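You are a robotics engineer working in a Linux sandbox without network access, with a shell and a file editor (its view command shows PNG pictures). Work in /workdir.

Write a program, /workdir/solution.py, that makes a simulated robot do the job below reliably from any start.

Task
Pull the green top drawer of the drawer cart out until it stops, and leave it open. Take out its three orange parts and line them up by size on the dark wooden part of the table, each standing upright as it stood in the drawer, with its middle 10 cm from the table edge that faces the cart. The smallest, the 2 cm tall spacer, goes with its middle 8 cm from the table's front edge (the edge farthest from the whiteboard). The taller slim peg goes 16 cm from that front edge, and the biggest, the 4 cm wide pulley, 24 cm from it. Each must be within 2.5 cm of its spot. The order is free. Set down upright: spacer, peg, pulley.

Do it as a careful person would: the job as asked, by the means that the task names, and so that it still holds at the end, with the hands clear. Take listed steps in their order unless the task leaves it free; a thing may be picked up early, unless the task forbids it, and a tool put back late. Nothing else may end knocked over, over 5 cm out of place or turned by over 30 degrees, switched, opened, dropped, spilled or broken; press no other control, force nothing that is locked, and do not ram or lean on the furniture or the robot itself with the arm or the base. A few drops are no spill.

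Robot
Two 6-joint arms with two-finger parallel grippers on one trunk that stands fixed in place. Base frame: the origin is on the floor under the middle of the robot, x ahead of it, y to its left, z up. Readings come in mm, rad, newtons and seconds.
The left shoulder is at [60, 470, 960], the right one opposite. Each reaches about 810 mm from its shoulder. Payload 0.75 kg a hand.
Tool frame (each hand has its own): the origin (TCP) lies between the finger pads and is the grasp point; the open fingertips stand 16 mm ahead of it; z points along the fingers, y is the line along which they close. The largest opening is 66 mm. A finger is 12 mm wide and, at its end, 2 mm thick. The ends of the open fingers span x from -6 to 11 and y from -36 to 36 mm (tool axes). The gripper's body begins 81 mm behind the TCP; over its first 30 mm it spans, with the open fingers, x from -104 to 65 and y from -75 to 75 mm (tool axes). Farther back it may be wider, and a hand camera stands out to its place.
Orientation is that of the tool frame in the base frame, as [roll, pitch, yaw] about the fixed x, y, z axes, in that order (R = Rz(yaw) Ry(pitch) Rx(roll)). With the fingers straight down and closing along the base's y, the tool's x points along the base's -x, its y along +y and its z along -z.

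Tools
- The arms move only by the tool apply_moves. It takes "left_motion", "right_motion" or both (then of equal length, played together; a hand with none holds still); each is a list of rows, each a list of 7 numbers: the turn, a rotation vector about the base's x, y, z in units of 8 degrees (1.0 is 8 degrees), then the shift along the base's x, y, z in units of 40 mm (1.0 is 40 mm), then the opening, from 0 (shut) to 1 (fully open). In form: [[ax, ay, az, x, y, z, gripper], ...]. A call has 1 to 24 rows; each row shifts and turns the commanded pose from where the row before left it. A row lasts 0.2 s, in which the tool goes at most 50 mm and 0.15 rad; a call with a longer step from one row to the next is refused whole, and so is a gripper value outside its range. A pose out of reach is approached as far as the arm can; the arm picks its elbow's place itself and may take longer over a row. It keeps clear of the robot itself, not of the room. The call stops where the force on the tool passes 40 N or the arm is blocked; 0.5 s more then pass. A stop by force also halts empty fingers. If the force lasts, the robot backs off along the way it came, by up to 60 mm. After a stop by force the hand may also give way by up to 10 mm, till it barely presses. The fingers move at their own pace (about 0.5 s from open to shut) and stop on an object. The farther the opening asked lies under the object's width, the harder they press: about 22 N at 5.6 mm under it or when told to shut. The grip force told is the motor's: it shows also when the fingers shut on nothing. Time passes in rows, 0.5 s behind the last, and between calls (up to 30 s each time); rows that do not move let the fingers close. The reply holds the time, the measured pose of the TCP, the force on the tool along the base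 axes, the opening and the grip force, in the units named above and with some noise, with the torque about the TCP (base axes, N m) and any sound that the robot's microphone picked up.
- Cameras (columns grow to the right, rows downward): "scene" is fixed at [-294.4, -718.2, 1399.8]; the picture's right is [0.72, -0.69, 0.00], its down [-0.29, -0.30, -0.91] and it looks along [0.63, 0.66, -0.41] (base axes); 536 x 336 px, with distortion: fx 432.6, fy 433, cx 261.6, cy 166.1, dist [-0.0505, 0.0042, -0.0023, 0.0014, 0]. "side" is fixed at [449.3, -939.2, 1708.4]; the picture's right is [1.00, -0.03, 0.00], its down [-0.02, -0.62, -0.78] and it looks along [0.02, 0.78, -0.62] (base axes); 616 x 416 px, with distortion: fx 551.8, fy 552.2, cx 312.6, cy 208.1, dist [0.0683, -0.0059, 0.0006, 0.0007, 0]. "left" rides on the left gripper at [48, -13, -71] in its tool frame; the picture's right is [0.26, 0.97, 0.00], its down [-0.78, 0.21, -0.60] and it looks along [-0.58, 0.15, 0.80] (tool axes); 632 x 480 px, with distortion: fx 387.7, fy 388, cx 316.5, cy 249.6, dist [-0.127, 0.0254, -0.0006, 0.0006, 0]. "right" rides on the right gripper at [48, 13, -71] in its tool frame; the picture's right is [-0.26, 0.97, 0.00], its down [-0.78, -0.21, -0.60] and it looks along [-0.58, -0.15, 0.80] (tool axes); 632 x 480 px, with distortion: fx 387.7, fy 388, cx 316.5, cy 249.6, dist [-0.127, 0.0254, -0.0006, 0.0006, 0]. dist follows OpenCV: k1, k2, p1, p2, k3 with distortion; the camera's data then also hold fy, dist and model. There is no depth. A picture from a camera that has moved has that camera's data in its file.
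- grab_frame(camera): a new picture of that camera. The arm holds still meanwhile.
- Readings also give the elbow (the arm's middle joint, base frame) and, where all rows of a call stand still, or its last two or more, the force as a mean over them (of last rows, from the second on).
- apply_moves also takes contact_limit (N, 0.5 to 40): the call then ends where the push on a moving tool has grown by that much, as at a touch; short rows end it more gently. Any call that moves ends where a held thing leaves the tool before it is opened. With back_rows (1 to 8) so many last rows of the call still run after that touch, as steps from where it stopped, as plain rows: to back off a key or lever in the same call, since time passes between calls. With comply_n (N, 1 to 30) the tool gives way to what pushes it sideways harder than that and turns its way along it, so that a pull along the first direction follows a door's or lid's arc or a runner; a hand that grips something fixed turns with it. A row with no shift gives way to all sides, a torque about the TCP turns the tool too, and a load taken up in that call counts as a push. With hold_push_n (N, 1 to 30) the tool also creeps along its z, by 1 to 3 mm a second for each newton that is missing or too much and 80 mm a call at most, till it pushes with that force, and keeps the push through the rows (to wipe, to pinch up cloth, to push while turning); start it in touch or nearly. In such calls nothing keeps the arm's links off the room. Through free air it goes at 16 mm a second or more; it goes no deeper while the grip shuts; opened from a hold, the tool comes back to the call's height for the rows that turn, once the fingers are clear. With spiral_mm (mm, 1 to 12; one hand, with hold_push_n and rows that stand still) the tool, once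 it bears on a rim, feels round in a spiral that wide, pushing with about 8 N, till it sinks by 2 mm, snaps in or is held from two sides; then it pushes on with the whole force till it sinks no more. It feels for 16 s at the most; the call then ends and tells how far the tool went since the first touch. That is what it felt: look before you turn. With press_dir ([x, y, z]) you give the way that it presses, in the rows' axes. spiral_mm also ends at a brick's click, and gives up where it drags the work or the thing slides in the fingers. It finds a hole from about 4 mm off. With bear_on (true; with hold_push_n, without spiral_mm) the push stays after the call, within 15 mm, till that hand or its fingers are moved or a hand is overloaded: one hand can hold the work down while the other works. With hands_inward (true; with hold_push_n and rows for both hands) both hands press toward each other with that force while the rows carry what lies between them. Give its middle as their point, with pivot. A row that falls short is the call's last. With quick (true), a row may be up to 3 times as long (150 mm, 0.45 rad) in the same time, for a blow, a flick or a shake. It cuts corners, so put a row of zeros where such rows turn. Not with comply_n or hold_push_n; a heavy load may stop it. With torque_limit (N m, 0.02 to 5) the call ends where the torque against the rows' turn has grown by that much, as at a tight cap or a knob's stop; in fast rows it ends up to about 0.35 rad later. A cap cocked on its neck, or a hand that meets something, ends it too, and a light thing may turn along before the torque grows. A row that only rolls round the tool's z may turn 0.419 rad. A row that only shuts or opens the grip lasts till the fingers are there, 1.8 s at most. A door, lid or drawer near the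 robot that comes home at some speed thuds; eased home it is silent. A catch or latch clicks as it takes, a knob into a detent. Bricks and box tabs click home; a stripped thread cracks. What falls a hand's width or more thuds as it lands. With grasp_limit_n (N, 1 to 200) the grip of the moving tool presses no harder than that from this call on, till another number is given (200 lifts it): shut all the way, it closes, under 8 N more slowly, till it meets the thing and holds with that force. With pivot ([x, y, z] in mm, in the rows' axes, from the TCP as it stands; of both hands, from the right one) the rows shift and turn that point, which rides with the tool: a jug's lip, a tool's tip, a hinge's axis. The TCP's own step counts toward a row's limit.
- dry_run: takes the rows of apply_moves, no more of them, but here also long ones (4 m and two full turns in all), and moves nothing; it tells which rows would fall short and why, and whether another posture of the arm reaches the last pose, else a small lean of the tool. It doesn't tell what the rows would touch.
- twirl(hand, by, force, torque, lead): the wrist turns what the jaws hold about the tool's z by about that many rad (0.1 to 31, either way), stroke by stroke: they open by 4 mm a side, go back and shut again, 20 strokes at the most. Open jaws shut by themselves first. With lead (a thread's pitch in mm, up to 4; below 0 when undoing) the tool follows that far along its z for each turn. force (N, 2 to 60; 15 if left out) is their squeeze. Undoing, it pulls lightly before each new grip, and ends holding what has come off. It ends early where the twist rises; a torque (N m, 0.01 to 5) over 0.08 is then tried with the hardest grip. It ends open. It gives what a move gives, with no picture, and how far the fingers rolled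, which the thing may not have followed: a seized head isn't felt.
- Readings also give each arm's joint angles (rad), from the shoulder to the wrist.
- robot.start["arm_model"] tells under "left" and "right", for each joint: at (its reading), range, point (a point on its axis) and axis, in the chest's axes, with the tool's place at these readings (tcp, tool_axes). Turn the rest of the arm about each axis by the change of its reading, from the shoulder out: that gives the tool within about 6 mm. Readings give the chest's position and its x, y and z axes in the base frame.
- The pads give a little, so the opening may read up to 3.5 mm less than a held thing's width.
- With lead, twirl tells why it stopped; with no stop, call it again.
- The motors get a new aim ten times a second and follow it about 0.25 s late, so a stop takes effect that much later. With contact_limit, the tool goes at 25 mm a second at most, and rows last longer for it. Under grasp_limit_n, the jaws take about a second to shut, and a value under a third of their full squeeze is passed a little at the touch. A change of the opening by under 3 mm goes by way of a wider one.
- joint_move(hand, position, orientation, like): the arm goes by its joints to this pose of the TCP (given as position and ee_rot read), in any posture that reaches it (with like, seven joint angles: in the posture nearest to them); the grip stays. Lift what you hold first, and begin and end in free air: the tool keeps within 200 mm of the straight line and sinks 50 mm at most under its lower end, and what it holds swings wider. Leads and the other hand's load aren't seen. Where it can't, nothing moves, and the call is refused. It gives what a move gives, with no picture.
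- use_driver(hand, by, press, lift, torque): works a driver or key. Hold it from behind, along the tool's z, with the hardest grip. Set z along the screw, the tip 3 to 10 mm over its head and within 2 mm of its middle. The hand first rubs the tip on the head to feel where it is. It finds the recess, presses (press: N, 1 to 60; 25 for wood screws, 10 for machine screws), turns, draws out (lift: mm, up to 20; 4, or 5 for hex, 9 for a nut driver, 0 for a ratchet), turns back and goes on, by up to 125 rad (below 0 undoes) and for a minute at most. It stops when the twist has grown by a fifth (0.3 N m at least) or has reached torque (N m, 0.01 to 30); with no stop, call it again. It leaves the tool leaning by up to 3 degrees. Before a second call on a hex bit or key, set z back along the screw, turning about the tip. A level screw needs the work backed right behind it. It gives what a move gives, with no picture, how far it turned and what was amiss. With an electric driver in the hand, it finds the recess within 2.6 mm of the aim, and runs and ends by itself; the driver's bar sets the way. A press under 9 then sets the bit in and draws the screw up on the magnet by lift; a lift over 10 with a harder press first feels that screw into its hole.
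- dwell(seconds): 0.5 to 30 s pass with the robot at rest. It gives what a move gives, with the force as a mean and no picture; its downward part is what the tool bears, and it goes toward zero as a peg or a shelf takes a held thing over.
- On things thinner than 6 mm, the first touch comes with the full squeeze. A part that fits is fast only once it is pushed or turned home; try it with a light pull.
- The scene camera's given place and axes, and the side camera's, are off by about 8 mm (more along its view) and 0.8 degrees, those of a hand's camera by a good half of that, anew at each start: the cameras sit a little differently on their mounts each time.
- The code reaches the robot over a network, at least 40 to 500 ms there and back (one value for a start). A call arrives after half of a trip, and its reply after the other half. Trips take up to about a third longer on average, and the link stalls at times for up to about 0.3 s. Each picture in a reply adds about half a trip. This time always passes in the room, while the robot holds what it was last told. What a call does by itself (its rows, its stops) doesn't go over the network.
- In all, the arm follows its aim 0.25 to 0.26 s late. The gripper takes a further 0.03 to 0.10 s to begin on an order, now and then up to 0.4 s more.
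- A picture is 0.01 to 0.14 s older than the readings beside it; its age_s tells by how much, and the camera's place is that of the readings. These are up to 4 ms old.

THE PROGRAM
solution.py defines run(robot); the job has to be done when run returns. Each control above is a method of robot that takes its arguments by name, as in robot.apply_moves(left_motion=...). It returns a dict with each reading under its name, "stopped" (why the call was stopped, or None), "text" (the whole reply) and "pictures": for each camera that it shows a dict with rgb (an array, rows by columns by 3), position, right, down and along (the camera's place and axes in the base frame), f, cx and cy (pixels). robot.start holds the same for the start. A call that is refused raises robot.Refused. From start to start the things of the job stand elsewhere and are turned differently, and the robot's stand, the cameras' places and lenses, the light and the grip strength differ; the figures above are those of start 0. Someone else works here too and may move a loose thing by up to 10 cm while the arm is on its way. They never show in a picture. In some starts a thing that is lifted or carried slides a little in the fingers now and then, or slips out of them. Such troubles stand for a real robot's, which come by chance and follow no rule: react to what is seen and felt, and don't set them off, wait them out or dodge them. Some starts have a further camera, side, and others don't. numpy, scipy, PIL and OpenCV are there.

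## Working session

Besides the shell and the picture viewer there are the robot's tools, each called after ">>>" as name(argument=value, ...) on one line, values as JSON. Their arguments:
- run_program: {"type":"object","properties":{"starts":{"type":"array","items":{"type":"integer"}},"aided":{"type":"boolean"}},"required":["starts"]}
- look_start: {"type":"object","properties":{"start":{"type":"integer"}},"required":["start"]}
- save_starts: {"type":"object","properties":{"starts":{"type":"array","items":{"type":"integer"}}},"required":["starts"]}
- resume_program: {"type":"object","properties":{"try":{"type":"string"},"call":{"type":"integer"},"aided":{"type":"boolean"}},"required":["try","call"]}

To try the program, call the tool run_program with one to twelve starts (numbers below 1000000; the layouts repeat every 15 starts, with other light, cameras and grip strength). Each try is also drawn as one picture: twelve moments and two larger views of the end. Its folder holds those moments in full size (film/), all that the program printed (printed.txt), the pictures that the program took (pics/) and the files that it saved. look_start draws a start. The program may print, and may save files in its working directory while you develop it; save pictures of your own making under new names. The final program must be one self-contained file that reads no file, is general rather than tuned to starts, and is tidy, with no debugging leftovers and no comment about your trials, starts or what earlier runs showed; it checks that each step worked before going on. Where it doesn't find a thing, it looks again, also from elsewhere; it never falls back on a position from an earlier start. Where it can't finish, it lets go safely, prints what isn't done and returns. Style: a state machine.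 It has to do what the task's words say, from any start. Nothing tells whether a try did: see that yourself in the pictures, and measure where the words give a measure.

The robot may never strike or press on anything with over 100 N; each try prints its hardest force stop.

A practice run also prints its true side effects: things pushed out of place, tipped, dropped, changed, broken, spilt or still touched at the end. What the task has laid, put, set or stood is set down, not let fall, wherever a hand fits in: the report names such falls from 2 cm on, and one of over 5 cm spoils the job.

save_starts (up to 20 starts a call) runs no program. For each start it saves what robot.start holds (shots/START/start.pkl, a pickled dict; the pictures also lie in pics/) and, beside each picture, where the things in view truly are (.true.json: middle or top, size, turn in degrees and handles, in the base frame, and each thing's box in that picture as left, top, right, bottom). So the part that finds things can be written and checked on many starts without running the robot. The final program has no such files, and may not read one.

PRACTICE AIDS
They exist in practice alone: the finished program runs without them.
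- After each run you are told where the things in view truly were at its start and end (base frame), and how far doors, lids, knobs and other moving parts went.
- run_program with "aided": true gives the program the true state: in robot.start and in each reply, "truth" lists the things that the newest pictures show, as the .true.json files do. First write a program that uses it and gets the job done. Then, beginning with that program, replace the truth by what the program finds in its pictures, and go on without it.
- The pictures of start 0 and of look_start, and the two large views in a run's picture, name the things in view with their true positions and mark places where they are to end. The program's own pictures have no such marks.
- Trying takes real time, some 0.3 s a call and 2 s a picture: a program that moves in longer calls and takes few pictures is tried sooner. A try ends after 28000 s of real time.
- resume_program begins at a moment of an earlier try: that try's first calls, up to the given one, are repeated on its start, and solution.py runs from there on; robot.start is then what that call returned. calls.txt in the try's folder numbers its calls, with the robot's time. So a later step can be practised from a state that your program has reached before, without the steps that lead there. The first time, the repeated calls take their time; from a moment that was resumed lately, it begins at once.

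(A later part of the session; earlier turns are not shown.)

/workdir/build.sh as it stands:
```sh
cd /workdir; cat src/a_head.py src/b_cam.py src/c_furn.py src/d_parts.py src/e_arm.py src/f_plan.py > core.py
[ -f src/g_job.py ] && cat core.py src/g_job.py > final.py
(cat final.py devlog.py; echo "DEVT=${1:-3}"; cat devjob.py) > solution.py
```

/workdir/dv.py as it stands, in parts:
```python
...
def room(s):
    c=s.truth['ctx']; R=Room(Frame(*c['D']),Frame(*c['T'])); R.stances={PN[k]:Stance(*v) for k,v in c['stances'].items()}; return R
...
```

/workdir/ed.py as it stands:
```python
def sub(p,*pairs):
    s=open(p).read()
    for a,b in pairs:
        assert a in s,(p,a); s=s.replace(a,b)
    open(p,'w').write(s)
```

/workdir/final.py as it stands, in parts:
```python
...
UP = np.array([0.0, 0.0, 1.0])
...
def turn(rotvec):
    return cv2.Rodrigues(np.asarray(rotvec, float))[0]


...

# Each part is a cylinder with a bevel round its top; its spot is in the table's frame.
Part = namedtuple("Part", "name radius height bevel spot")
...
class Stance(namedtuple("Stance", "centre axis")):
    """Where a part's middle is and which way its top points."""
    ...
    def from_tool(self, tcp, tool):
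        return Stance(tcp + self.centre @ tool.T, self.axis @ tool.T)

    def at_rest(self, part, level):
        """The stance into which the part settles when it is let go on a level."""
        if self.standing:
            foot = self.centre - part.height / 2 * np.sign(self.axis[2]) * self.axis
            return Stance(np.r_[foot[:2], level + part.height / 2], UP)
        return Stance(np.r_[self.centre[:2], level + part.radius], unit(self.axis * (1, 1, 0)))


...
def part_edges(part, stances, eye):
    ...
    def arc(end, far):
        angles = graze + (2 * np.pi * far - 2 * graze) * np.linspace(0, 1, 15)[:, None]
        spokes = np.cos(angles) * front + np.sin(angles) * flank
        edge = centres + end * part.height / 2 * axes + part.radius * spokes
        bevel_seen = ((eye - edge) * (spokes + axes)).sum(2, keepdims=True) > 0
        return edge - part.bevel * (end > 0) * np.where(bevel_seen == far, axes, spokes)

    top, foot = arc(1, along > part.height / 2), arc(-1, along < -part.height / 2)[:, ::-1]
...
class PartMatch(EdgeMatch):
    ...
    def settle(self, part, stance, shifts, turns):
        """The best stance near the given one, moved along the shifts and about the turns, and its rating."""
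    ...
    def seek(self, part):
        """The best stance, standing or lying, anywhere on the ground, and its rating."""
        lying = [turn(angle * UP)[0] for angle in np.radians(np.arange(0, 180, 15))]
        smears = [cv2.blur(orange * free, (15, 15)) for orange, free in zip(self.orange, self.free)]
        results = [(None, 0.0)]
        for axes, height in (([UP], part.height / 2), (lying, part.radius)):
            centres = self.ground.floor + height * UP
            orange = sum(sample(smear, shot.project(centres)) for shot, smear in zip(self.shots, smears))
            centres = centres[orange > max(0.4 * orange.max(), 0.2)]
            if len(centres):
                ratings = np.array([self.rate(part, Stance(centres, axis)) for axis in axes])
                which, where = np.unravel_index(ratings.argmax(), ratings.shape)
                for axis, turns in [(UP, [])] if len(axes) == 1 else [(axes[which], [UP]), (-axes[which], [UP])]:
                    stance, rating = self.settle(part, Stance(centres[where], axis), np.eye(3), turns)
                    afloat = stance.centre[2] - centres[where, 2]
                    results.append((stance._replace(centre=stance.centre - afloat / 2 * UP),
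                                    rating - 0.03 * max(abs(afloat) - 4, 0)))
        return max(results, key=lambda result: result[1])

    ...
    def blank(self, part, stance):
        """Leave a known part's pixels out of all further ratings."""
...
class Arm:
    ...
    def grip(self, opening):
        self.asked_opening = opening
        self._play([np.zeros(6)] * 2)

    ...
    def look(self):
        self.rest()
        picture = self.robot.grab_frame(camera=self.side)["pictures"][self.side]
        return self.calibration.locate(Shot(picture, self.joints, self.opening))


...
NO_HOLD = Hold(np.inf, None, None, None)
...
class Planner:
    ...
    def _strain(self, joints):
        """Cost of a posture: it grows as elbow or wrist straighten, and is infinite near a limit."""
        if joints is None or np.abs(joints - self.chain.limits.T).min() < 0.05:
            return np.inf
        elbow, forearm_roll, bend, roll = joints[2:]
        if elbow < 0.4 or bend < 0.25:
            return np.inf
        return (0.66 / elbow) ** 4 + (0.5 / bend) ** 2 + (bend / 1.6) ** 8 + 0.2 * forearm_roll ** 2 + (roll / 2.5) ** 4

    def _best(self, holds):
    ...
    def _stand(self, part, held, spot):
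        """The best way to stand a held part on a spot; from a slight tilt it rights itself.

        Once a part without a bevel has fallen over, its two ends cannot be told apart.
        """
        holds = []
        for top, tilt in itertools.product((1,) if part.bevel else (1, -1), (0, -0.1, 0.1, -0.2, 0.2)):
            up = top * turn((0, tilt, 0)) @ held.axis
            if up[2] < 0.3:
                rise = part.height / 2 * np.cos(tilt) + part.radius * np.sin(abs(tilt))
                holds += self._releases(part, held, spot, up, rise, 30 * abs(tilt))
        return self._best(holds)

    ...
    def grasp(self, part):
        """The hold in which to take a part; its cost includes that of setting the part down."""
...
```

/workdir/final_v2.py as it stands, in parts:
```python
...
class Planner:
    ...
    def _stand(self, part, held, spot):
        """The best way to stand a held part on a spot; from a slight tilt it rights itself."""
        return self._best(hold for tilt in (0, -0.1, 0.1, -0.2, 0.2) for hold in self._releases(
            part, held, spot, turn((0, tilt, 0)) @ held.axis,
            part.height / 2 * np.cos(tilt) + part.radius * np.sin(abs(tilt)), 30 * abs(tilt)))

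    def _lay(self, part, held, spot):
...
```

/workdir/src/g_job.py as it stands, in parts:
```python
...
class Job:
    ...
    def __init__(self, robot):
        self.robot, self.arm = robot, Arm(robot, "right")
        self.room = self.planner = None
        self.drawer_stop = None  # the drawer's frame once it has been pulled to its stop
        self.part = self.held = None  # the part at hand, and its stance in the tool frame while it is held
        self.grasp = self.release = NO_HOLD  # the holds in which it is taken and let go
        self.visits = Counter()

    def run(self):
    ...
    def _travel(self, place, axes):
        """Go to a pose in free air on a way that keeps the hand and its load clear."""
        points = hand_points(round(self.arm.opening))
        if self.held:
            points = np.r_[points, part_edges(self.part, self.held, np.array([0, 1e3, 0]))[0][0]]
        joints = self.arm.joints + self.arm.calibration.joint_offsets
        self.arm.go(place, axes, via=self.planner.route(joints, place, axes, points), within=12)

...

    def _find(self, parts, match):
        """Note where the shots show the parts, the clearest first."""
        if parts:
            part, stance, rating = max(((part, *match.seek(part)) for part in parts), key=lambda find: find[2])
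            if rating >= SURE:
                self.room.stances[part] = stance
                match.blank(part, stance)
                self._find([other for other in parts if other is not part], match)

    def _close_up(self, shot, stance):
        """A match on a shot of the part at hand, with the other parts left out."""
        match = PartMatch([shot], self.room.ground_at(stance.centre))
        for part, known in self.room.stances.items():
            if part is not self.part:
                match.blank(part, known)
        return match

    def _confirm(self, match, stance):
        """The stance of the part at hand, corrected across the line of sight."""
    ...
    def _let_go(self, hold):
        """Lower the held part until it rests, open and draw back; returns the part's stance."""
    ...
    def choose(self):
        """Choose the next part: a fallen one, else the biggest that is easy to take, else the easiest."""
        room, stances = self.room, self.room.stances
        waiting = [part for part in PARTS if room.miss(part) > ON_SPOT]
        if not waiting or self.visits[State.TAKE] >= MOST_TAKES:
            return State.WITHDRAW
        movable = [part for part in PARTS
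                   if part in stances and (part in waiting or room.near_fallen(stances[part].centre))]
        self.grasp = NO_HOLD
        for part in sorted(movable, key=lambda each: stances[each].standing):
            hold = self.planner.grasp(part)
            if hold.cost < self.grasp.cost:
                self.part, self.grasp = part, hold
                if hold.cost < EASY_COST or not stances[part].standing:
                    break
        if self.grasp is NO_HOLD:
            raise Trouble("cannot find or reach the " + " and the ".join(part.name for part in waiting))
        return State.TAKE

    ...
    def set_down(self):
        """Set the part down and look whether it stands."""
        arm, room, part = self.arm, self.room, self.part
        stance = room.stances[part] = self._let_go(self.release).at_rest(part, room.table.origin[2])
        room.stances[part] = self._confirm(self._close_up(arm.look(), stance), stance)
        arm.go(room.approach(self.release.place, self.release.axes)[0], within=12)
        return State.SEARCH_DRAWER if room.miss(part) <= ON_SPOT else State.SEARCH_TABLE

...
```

```bash
cd /workdir && cat ed.py; echo ----; cat ts.py; echo ----; cat ts2.py; echo ----; cat tp.py; echo ---; cat tm.py; nproc
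```

```text
def sub(p,*pairs):
    s=open(p).read()
    for a,b in pairs:
        assert a in s,(p,a); s=s.replace(a,b)
    open(p,'w').write(s)
----
import os; os.environ['OMP_NUM_THREADS']='1'
from dv import *
import itertools, multiprocessing as mp
def one(r):
  S=load(r); true=[];false=[];marg=[];dz=[];look=[]; out=set()
  for w,G in itertools.groupby(S,who):
    G=list(G)
    if w.startswith('search'):
      for G in [G[i:i+3] for i in range(0,len(G),3)]:
        R=room(G[0]); g=R.table_ground() if w=='search_table' else R.drawer_ground(); M=PartMatch(G,g); res=[]
        f=M.settle; M.settle=lambda *a:(res.append(f(*a)),res[-1])[1]
        for p in PARTS:
            res.clear(); st,q=M.seek(p); tag=f'{r[9:]}.{S.index(G[0])}{w[7]}{p.name[:3]}'
            if (p not in out)==(w=='search_drawer'):
                true.append((q,tag)); marg.append((res[0][1]-max(x[1] for x in res[1:]),tag)); M.blank(p,st); dz.append((abs(2*(st.centre[2]-p.height/2-g.floor[0,2])),tag))
            else: false.append((q,tag))
    if w in('take','set_down'):
        s=G[0]; R=room(s if w=='take' else S[-1]); p=PN[s.truth['ctx']['part']]
        if w=='set_down': out.add(p)
        st=R.stances[p]; M=PartMatch([s],R.ground_at(st.centre))
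        for q,x in room(s).stances.items():
            if q is not p: M.blank(q,x)
        n,q=M.settle(p,st,np.eye(3)[:2],[]); look.append((q,f'{r[9:]}.{S.index(s)}{p.name[:3]}'))
  return true,marg,look,false,dz
if __name__=='__main__':
  A=mp.Pool().map(one,runs(*sys.argv[1:]))
  for i,n in enumerate('true margin look false dz'.split()):
    v=sorted(sum((a[i] for a in A),[]),reverse=i>2); print(n,f'med {v[len(v)//2][0]:.2f}:',*[f'{a:.2f}@{b}' for a,b in v[:6]])
----
import os; os.environ['OMP_NUM_THREADS']='1'
from dv import *
import multiprocessing as mp
def one(r):
    S=load(r); ix=[i for i,s in enumerate(S) if who(s)=='search_table'][-3:]; sh=[S[i] for i in ix]; R=room(sh[0]); m=PartMatch(sh,R.table_ground()); o=r[4:]
    for p in PARTS:
        st,g=m.seek(p); o+=f' {g:.2f}/{2*(st.centre[2]-R.table.origin[2]-p.height/2):+.0f}'
        if p.name=='spacer':
            for s in sh:
                x,g=PartMatch([s],R.table_ground()).settle(p,R.stances[p],np.eye(3)[:2],[]); o+=f' | {(x.centre-R.stances[p].centre)[:2]} {g:.2f}'
        m.blank(p,st)
    return o
if __name__=='__main__':
    for o in mp.Pool().imap(one,runs(*sys.argv[1:])): print(o)
----
import os; os.environ['OMP_NUM_THREADS']='1'; os.environ['OPENBLAS_NUM_THREADS']='1'
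from dv import *
from layouts import layouts
import time, multiprocessing as mp
ch=Chain(pickle.load(open('shots/0/start.pkl','rb')),'right')
def desc(h,R):
    if h.cost==np.inf: return 'NONE'
    y=h.axes[:,1]; hd=np.degrees(np.arctan2(-y[0],y[1])); ln=np.degrees(np.arcsin(-h.axes[2,0]))
    return f"c{h.cost:.0f} h{hd:.0f} l{ln:.0f} o{h.opening:.0f} q{np.degrees(ch.posture(h.place,h.axes)[2:]).astype(int)}"
def setup(s):
    T=layouts()[s]; c=np.array(T['green cart drawer']['centre']); rng=np.random.default_rng(s)
    D=Frame([c[0]-159-234,c[1],852],0); Tb=Frame([c[0]-542,c[1]+180,740],0); R=Room(D,Tb)
    for p,k,df in zip(PARTS,('printed pulley','solid printed peg','long printed spacer'),([140,40,-42.5],[0,0,0],[50,85,-55])):
        R.stances[p]=Stance(np.array(T[k]['centre'])-[234,0,0] if k in T else D.to_base(df),UP)
    return R,Planner(ch,R)
def one(s):
    out=''
    for order in ([0,1,2],):
        R,P=setup(s); t=time.time(); out+=f'{s} {order}'
        for i in order:
            p=PARTS[i]; g=P.grasp(p); st=R.stances.pop(p)
            r=P.release(p,Stance((st.centre-g.place)@g.axes,st.axis@g.axes)) if g.cost<np.inf else g
            out+=f' | {desc(g,R)} > {desc(r,R)}' if 1 else f' {g.cost:.0f}/{r.cost:.0f}'
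            R.stances[p]=Stance(R.table.to_base([*p.spot,p.height/2]),UP)
        out+=f' {time.time()-t:.0f}s; '
    return out
if __name__=='__main__':
    for o in mp.Pool().imap(one,range(15)): print(o,flush=True)
---
import os; os.environ['OMP_NUM_THREADS']='1'; os.environ['OPENBLAS_NUM_THREADS']='1'
from dv import *
import multiprocessing as mp
ch=Chain(pickle.load(open('shots/0/start.pkl','rb')),'right')
def one(a):
    (cx,cy),k,x,y=a; p=PARTS[k]
    R=Room(Frame([cx-393,cy,852],0),Frame([cx-542,cy+180,740],0))
    for q in PARTS[:k]: R.stances[q]=Stance(R.table.to_base([*q.spot,q.height/2]),UP)
    R.stances[p]=Stance(R.drawer.to_base([x,y,p.height/2-65]),UP)
    return Planner(ch,R).grasp(p).cost
if __name__=='__main__':
    P=mp.Pool()
    for c in eval(sys.argv[1]):
        for k in eval(sys.argv[2]):
            xs,ys=eval(sys.argv[3])[k]
            v=np.reshape(P.map(one,[(c,k,x,y) for x in xs for y in ys],1),(len(xs),-1))
            print(c,PARTS[k].name,' | '.join(f'x{x}: '+' '.join('--' if a==np.inf else f'{a:.0f}' for a in r) for x,r in zip(xs,v)),flush=True)
2
```

```bash
cd /workdir && cat fake.py | cut -c1-220
```

```text
# kinematic stand-in: tests planner, routes and state logic without the simulator
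import os; os.environ['OMP_NUM_THREADS']='1'; os.environ['OPENBLAS_NUM_THREADS']='1'
import pickle,sys,io,contextlib,time,multiprocessing as mp
import final; from final import *
np.set_printoptions(suppress=True,linewidth=200,precision=0)
ST=pickle.load(open('shots/0/start.pkl','rb')); CH=Chain(ST,'right')
class Rob:
    class Refused(Exception): pass
    def __init__(s,W): s.start=ST; s.W=W; s.q=np.array(ST['right_joint angles'])[ARM_JOINTS]; s.o=66; s.h=None; s.gap=99; s.cmd=CH.forward(s.q)
    def rep(s,st=None):
        p,R=CH.forward(s.q); return {'right_position':p,'right_ee_rot':Rotation.from_matrix(R).as_euler('xyz'),'right_joint angles':np.insert(s.q,2,0),'right_opening':s.o,'right_wrist_force':[0,0,0],'stopped':st}
    def dwell(s,seconds): return s.rep()
    def apply_moves(s,right_motion,**k):
        W=s.W
        for r in right_motion:
            r=np.array(r); s.cmd=p,R=s.cmd[0]+r[3:6]*40,turn(np.radians(r[:3]*8))@s.cmd[1]
            if s.h:
                pt,h=s.h; x=h.from_tool(p,R); lv=W.ground_at(x.centre).floor[0,2]; low=x.centre[2]-abs(x.axis[2])*pt.height/2-np.hypot(*x.axis[:2])*pt.radius; p=p+UP*max(lv-low,0)
            q=CH.inverse(p,R,s.q)
            if q is None or q[2]<.27: s.cmd=CH.forward(s.q); return s.rep('short')
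            s.q=q
            if r[6]==0 and s.o>0 and not s.h:
                s.o=0
                for pt,x in list(W.stances.items()):
                    h=x.to_tool(p,R)
                    if np.linalg.norm(h.centre)<24: s.h=pt,h; s.o=grip_width(pt,h.axis)-1; del W.stances[pt]; break
            elif r[6]>0:
                if s.h: W.stances[pt]=h.from_tool(p,R).at_rest(pt,lv); s.h=None
                s.o=r[6]*66
            if s.o<66 or 1:
                g=W.gaps(p+hand_points(round(s.o))@R.T); s.gap=min(s.gap,g.min())
        return s.rep()
def scene(seed,mode):
    rng=np.random.default_rng(seed); cx,cy=[(815,-250),(865,-250),(815,-200),(815,-300),(815,-250)][seed%5]
    if mode=='stand': cx,cy=[(765,-250),(865,-200),(865,-300),(815,-150),(815,-350),(915,-250),(765,-200),(765,-300),(865,-350),(915,-300)][seed%10]
    W=Room(Frame([cx-393,cy,852],0),Frame([cx-542,cy+180,740],0)); k=seed//5%3
    def put(p,fr,lo,hi,lv,lying):
        while 1:
            a=turn(UP*rng.uniform(0,6.28))[0] if lying else UP; ext=np.abs(a[:2])*p.height/2+np.sqrt(1-a[:2]**2)*p.radius
            c=fr.to_base([*rng.uniform(np.array(lo)+ext,np.array(hi)-ext),lv+(p.radius if lying else p.height/2)])
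            if W.part_gaps(c[None]).min()>np.hypot(p.radius,p.height/2*lying)+4: W.stances[p]=Stance(c,a); return f"{p.name} {fr.to_local(c)[:2]} {heading_of(a):.0f}"
    d=''
    for i,p in enumerate(PARTS):
        if mode=='stand': d+=put(p,W.drawer,*[((79,-55),(190,120)),((17,-123),(120,25)),((24,40),(88,110))][i],-65,0)+' '
        elif mode=='moved': d+=put(p,W.drawer,(10,-123),(215,123),-65,0)+' '
        elif i<k: W.stances[p]=Stance(W.table.to_base([*p.spot,p.height/2]),UP)
        elif i>k: put(p,W.drawer,(25,-115 if i==1 else 45),(110 if i==1 else 85,20 if i==1 else 105),-65,0)
    if mode=='ldrawer': d=put(PARTS[k],W.drawer,(8,-123),(230,123),-65,1)
    if mode=='ltable': d=put(PARTS[k],W.table,(30,10),(300,190),0,1)
    return W,f"{cx},{cy} "+d
def one(a):
    W,d=scene(*a); r=Rob(W); J=Job(r); J.room=Room(W.drawer,W.table); J.planner=Planner(J.arm.chain,J.room); J.drawer_stop=W.drawer; J.arm.FRICTION_LAG=np.zeros(6)
    class PM:
        def __init__(s,shots,g=None): s.g=g; s.shots=shots; s.b=set()
        def seek(s,p): return (W.stances[p],1) if p in W.stances and s.g.covers(W.stances[p].centre) and p not in s.b else (None,0)
        def blank(s,p,x): s.b.add(p)
        def settle(s,p,x,*a): return W.stances[p],1
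        def in_hand(s,p,h): return r.h[1]
        def refine(s,f,e): return f
        def clarity(s,c): return np.ones(2)
    final.PartMatch=PM; final.follow_drawer=lambda s,d:d
    class S: pass
    def look():
        s=S(); s.tool=p,R=J.arm.pose(); s.place=p+R@CAMERA_SEAT; s.axes=R; return s
    J.arm.look=look; J.park=lambda:State.SEARCH_DRAWER; final.MOST_RECOVERIES=2; final.MOST_TAKES=8; o=io.StringIO(); t=time.time()
    with contextlib.redirect_stdout(o): J.run()
    L=list(dict.fromkeys(o.getvalue().strip().split('\n')))
    return L==['Done.'],f"{a[0]} {d} takes{J.visits[State.TAKE]} gap{r.gap:.0f} {time.time()-t:.0f}s "+' / '.join(l[:48] for l in L)
if __name__=='__main__':
    n=0
    for ok,o in mp.Pool().imap(one,[(s,sys.argv[1]) for s in range(int(sys.argv[2]),int(sys.argv[3]))]):
        n+=ok
        if not ok or len(sys.argv)>4: print(o[:230],flush=True)
    print(n,'clean')
```

```bash
cd /workdir && cp final.py final_v3.py && cp -r src src_v3 && time python3 ts.py 013 && python3 - <<'E'
from ed import sub
sub('src/d_parts.py',
("# Each part is a cylinder with a bevel round its top; its spot is in the table's frame.","# Each part is a cylinder whose two ends look alike; its spot is in the table's frame."),
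("""        bevel_seen = ((eye - edge) * (spokes + axes)).sum(2, keepdims=True) > 0
        return edge - part.bevel * (end > 0) * np.where(bevel_seen == far, axes, spokes)
""","""        bevel_seen = ((eye - edge) * (spokes + end * axes)).sum(2, keepdims=True) > 0
        return edge - part.bevel * np.where(bevel_seen == far, end * axes, spokes)
"""),
("""        for axes, height in (([UP], part.height / 2), (lying, part.radius)):
""","""        for axes, turns, height in (([UP], [], part.height / 2), (lying, [UP], part.radius)):
"""),
("""                for axis, turns in [(UP, [])] if len(axes) == 1 else [(axes[which], [UP]), (-axes[which], [UP])]:
                    stance, rating = self.settle(part, Stance(centres[where], axis), np.eye(3), turns)
                    afloat = stance.centre[2] - centres[where, 2]
                    results.append((stance._replace(centre=stance.centre - afloat / 2 * UP),
                                    rating - 0.03 * max(abs(afloat) - 4, 0)))
""","""                stance, rating = self.settle(part, Stance(centres[where], axes[which]), np.eye(3), turns)
                afloat = stance.centre[2] - centres[where, 2]
                results.append((stance._replace(centre=stance.centre - afloat / 2 * UP),
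                                rating - 0.03 * max(abs(afloat) - 4, 0)))
"""),
("""    def at_rest(self, part, level):
""","""    def following(self, earlier):
        \"\"\"This stance with its top at the likelier end: a part topples top first, and then only rolls.\"\"\"
        hint = self.centre - earlier.centre if earlier.standing else earlier.axis
        return self if self.standing or self.axis @ hint >= 0 else self._replace(axis=-self.axis)

    def at_rest(self, part, level):
"""))
sub('src/f_plan.py',
("""        \"\"\"The best way to stand a held part on a spot; from a slight tilt it rights itself.

        Once a part without a bevel has fallen over, its two ends cannot be told apart.
        \"\"\"
        holds = []
        for top, tilt in itertools.product((1,) if part.bevel else (1, -1), (0, -0.1, 0.1, -0.2, 0.2)):
            up = top * turn((0, tilt, 0)) @ held.axis
""","""        \"\"\"The best way to stand a held part on a spot; from a slight tilt it rights itself.\"\"\"
        holds = []
        for tilt in (0, -0.1, 0.1, -0.2, 0.2):
            up = turn((0, tilt, 0)) @ held.axis
"""),
("""        return (0.66 / elbow) ** 4 + (0.5 / bend) ** 2 + (bend / 1.6) ** 8 + 0.2 * forearm_roll ** 2 + (roll / 2.5) ** 4
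""","""        return ((0.66 / elbow) ** 4 + (0.5 / bend) ** 2 + (bend / 1.6) ** 8
                + 0.2 * forearm_roll ** 2 + (roll / 2.5) ** 4)
"""))
sub('src/g_job.py',
("""        self.visits = Counter()
""","""        self.last_known = {}  # each part's latest stance, kept when it has to be sought again
        self.visits = Counter()
"""),
("""    def _find(self, parts, match):
""","""    def _note(self, part, stance):
        self.room.stances[part] = self.last_known[part] = stance

    def _find(self, parts, match):
"""),
("""                self.room.stances[part] = stance
                match.blank(part, stance)
""","""                self._note(part, stance.following(self.last_known.get(part, stance)))
                match.blank(part, stance)
"""),
("""            return
        self.held = None
        self.arm.grip(max""","""            return
        if self.held:
            self.last_known[self.part], self.held = self.held.from_tool(tcp, tool), None
        self.arm.grip(max"""),
("""        stance = room.stances[part] = self._let_go(self.release).at_rest(part, room.table.origin[2])
        room.stances[part] = self._confirm(self._close_up(arm.look(), stance), stance)
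""","""        stance = self._let_go(self.release).at_rest(part, room.table.origin[2])
        self._note(part, stance)
        self._note(part, self._confirm(self._close_up(arm.look(), stance), stance))
"""))
E
sh build.sh; time python3 ts.py 013
```

```text
true med 1.23: 1.03@23.16dpeg 1.03@23.22dpeg 1.13@34.37tpeg 1.14@33.37tpeg 1.14@34.28dspa 1.14@34.16dspa
margin med 0.36: 0.17@31.28dspa 0.17@34.28dspa 0.17@34.16dspa 0.18@27.16dspa 0.19@34.22dspa 0.19@31.16dspa
look med 1.15: 0.91@23.27peg 0.94@23.25peg 0.99@30.27peg 1.01@34.31spa 1.01@28.33spa 1.03@28.27peg
false med 0.00: 0.79@33.28dpeg 0.72@24.28dpeg 0.63@23.28dpeg 0.61@31.28dpeg 0.60@27.22dpul 0.59@30.28dpeg
dz med 1.00: 4.40@28.16dspa 4.20@27.16dpeg 3.80@27.16dspa 3.60@28.28dspa 3.20@24.16dspa 3.20@24.16dpul
true med 1.23: 1.02@23.16dpeg 1.02@23.22dpeg 1.13@33.37tpeg 1.13@34.37tpeg 1.14@34.28dspa 1.14@28.37tpeg
margin med 0.36: 0.17@31.28dspa 0.17@34.28dspa 0.17@34.16dspa 0.18@27.16dspa 0.19@34.22dspa 0.19@31.16dspa
look med 1.15: 0.90@23.27peg 0.94@23.25peg 0.97@28.27peg 1.01@34.31spa 1.01@33.27peg 1.01@34.27peg
false med 0.00: 0.77@33.28dpeg 0.65@24.28dpeg 0.64@23.28dpeg 0.62@31.28dpeg 0.60@27.22dpul 0.59@32.28dpeg
dz med 0.80: 4.60@27.16dpeg 4.40@28.16dspa 3.80@27.16dspa 3.60@28.28dspa 3.60@27.22dpeg 3.20@24.16dspa
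real	1m9.170s
user	1m48.858s
sys	0m1.393s

real	0m48.453s
user	1m18.242s
sys	0m1.193s
```

```bash
cd /workdir && (timeout 280 python3 fake.py ltable 0 15; timeout 280 python3 fake.py ldrawer 0 15) | cut -c1-200; awk 'length>119' final.py | head; python3 -m pyflakes final.py 2>&1 | head
```

```text
0 815,-250 pulley [253. 113.] 67 takes2 gap8 202s CHOOSE: cannot find or reach the pulley / Not done: the pulley is not seen standing on its
9 815,-250 peg [244. 158.] 31 takes2 gap8 73s CHOOSE: cannot find or reach the pulley and the  / Not done: the pulley is not seen standing on its
15 clean
python3.13: No module named pyflakes
```

```bash
cd /workdir && mkdir -p /tmp/o && cp final_v3.py /tmp/o/final.py && sed "s#'shots/0#'/workdir/shots/0#" fake.py > /tmp/o/fake.py && cd /tmp/o && timeout 560 python3 fake.py ltable 0 15 v | cut -c1-160
```

```text
0 815,-250 pulley [253. 113.] 67 takes3 gap8 18s Done.
1 865,-250 pulley [149. 140.] -112 takes3 gap6 14s Done.
2 815,-200 pulley [213.  63.] 144 takes4 gap8 25s Done.
3 815,-300 pulley [151.  97.] -34 takes3 gap5 11s Done.
4 815,-250 pulley [139. 136.] 141 takes4 gap8 46s Done.
5 815,-250 peg [117.  31.] 175 takes2 gap8 6s Done.
6 865,-250 peg [137. 164.] -133 takes2 gap8 7s Done.
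7 815,-200 peg [99. 74.] 81 takes3 gap1 13s Done.
8 815,-300 peg [151.  83.] -141 takes2 gap5 7s Done.
9 815,-250 peg [244. 158.] 31 takes2 gap8 67s CHOOSE: cannot find or reach the pulley and the  / Not done: the pulley is not seen standing on its
10 815,-250 spacer [ 93. 153.] 16 takes1 gap5 5s Done.
11 865,-250 spacer [ 78. 170.] -10 takes2 gap5 38s Done.
12 815,-200 spacer [280.  50.] -90 takes1 gap5 64s CHOOSE: cannot find or reach the pulley and the  / Not done: the pulley is not seen standing on its
13 815,-300 spacer [253. 149.] 49 takes1 gap8 26s CHOOSE: cannot find or reach the pulley and the  / Not done: the pulley is not seen standing on its
14 815,-250 spacer [130. 132.] 61 takes1 gap2 3s Done.
12 clean
```

```bash
cd /workdir && python3 - <<'E'
from ed import sub
sub('src/d_parts.py',
("""    def following(self, earlier):
""","""    def flipped(self):
        return Stance(self.centre, -self.axis)

    def following(self, earlier):
"""),
("else self._replace(axis=-self.axis)","else self.flipped()"))
sub('src/g_job.py',
("""            hold = self.planner.grasp(part)
            if hold.cost < self.grasp.cost:
""","""            hold = self.planner.grasp(part)
            if hold is NO_HOLD and not stances[part].standing:
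                self._note(part, stances[part].flipped())
                hold = self.planner.grasp(part)
            if hold.cost < self.grasp.cost:
"""))
E
sh build.sh; timeout 300 python3 fake.py ltable 0 2 v | cut -c1-160; cp final.py solution.py
```

```text
0 815,-250 pulley [253. 113.] 67 takes1 gap10 61s CARRY: there is no way to set the pulley down / Not done: the pulley is not seen standing on its
1 865,-250 pulley [149. 140.] -112 takes3 gap6 15s Done.
1 clean
```

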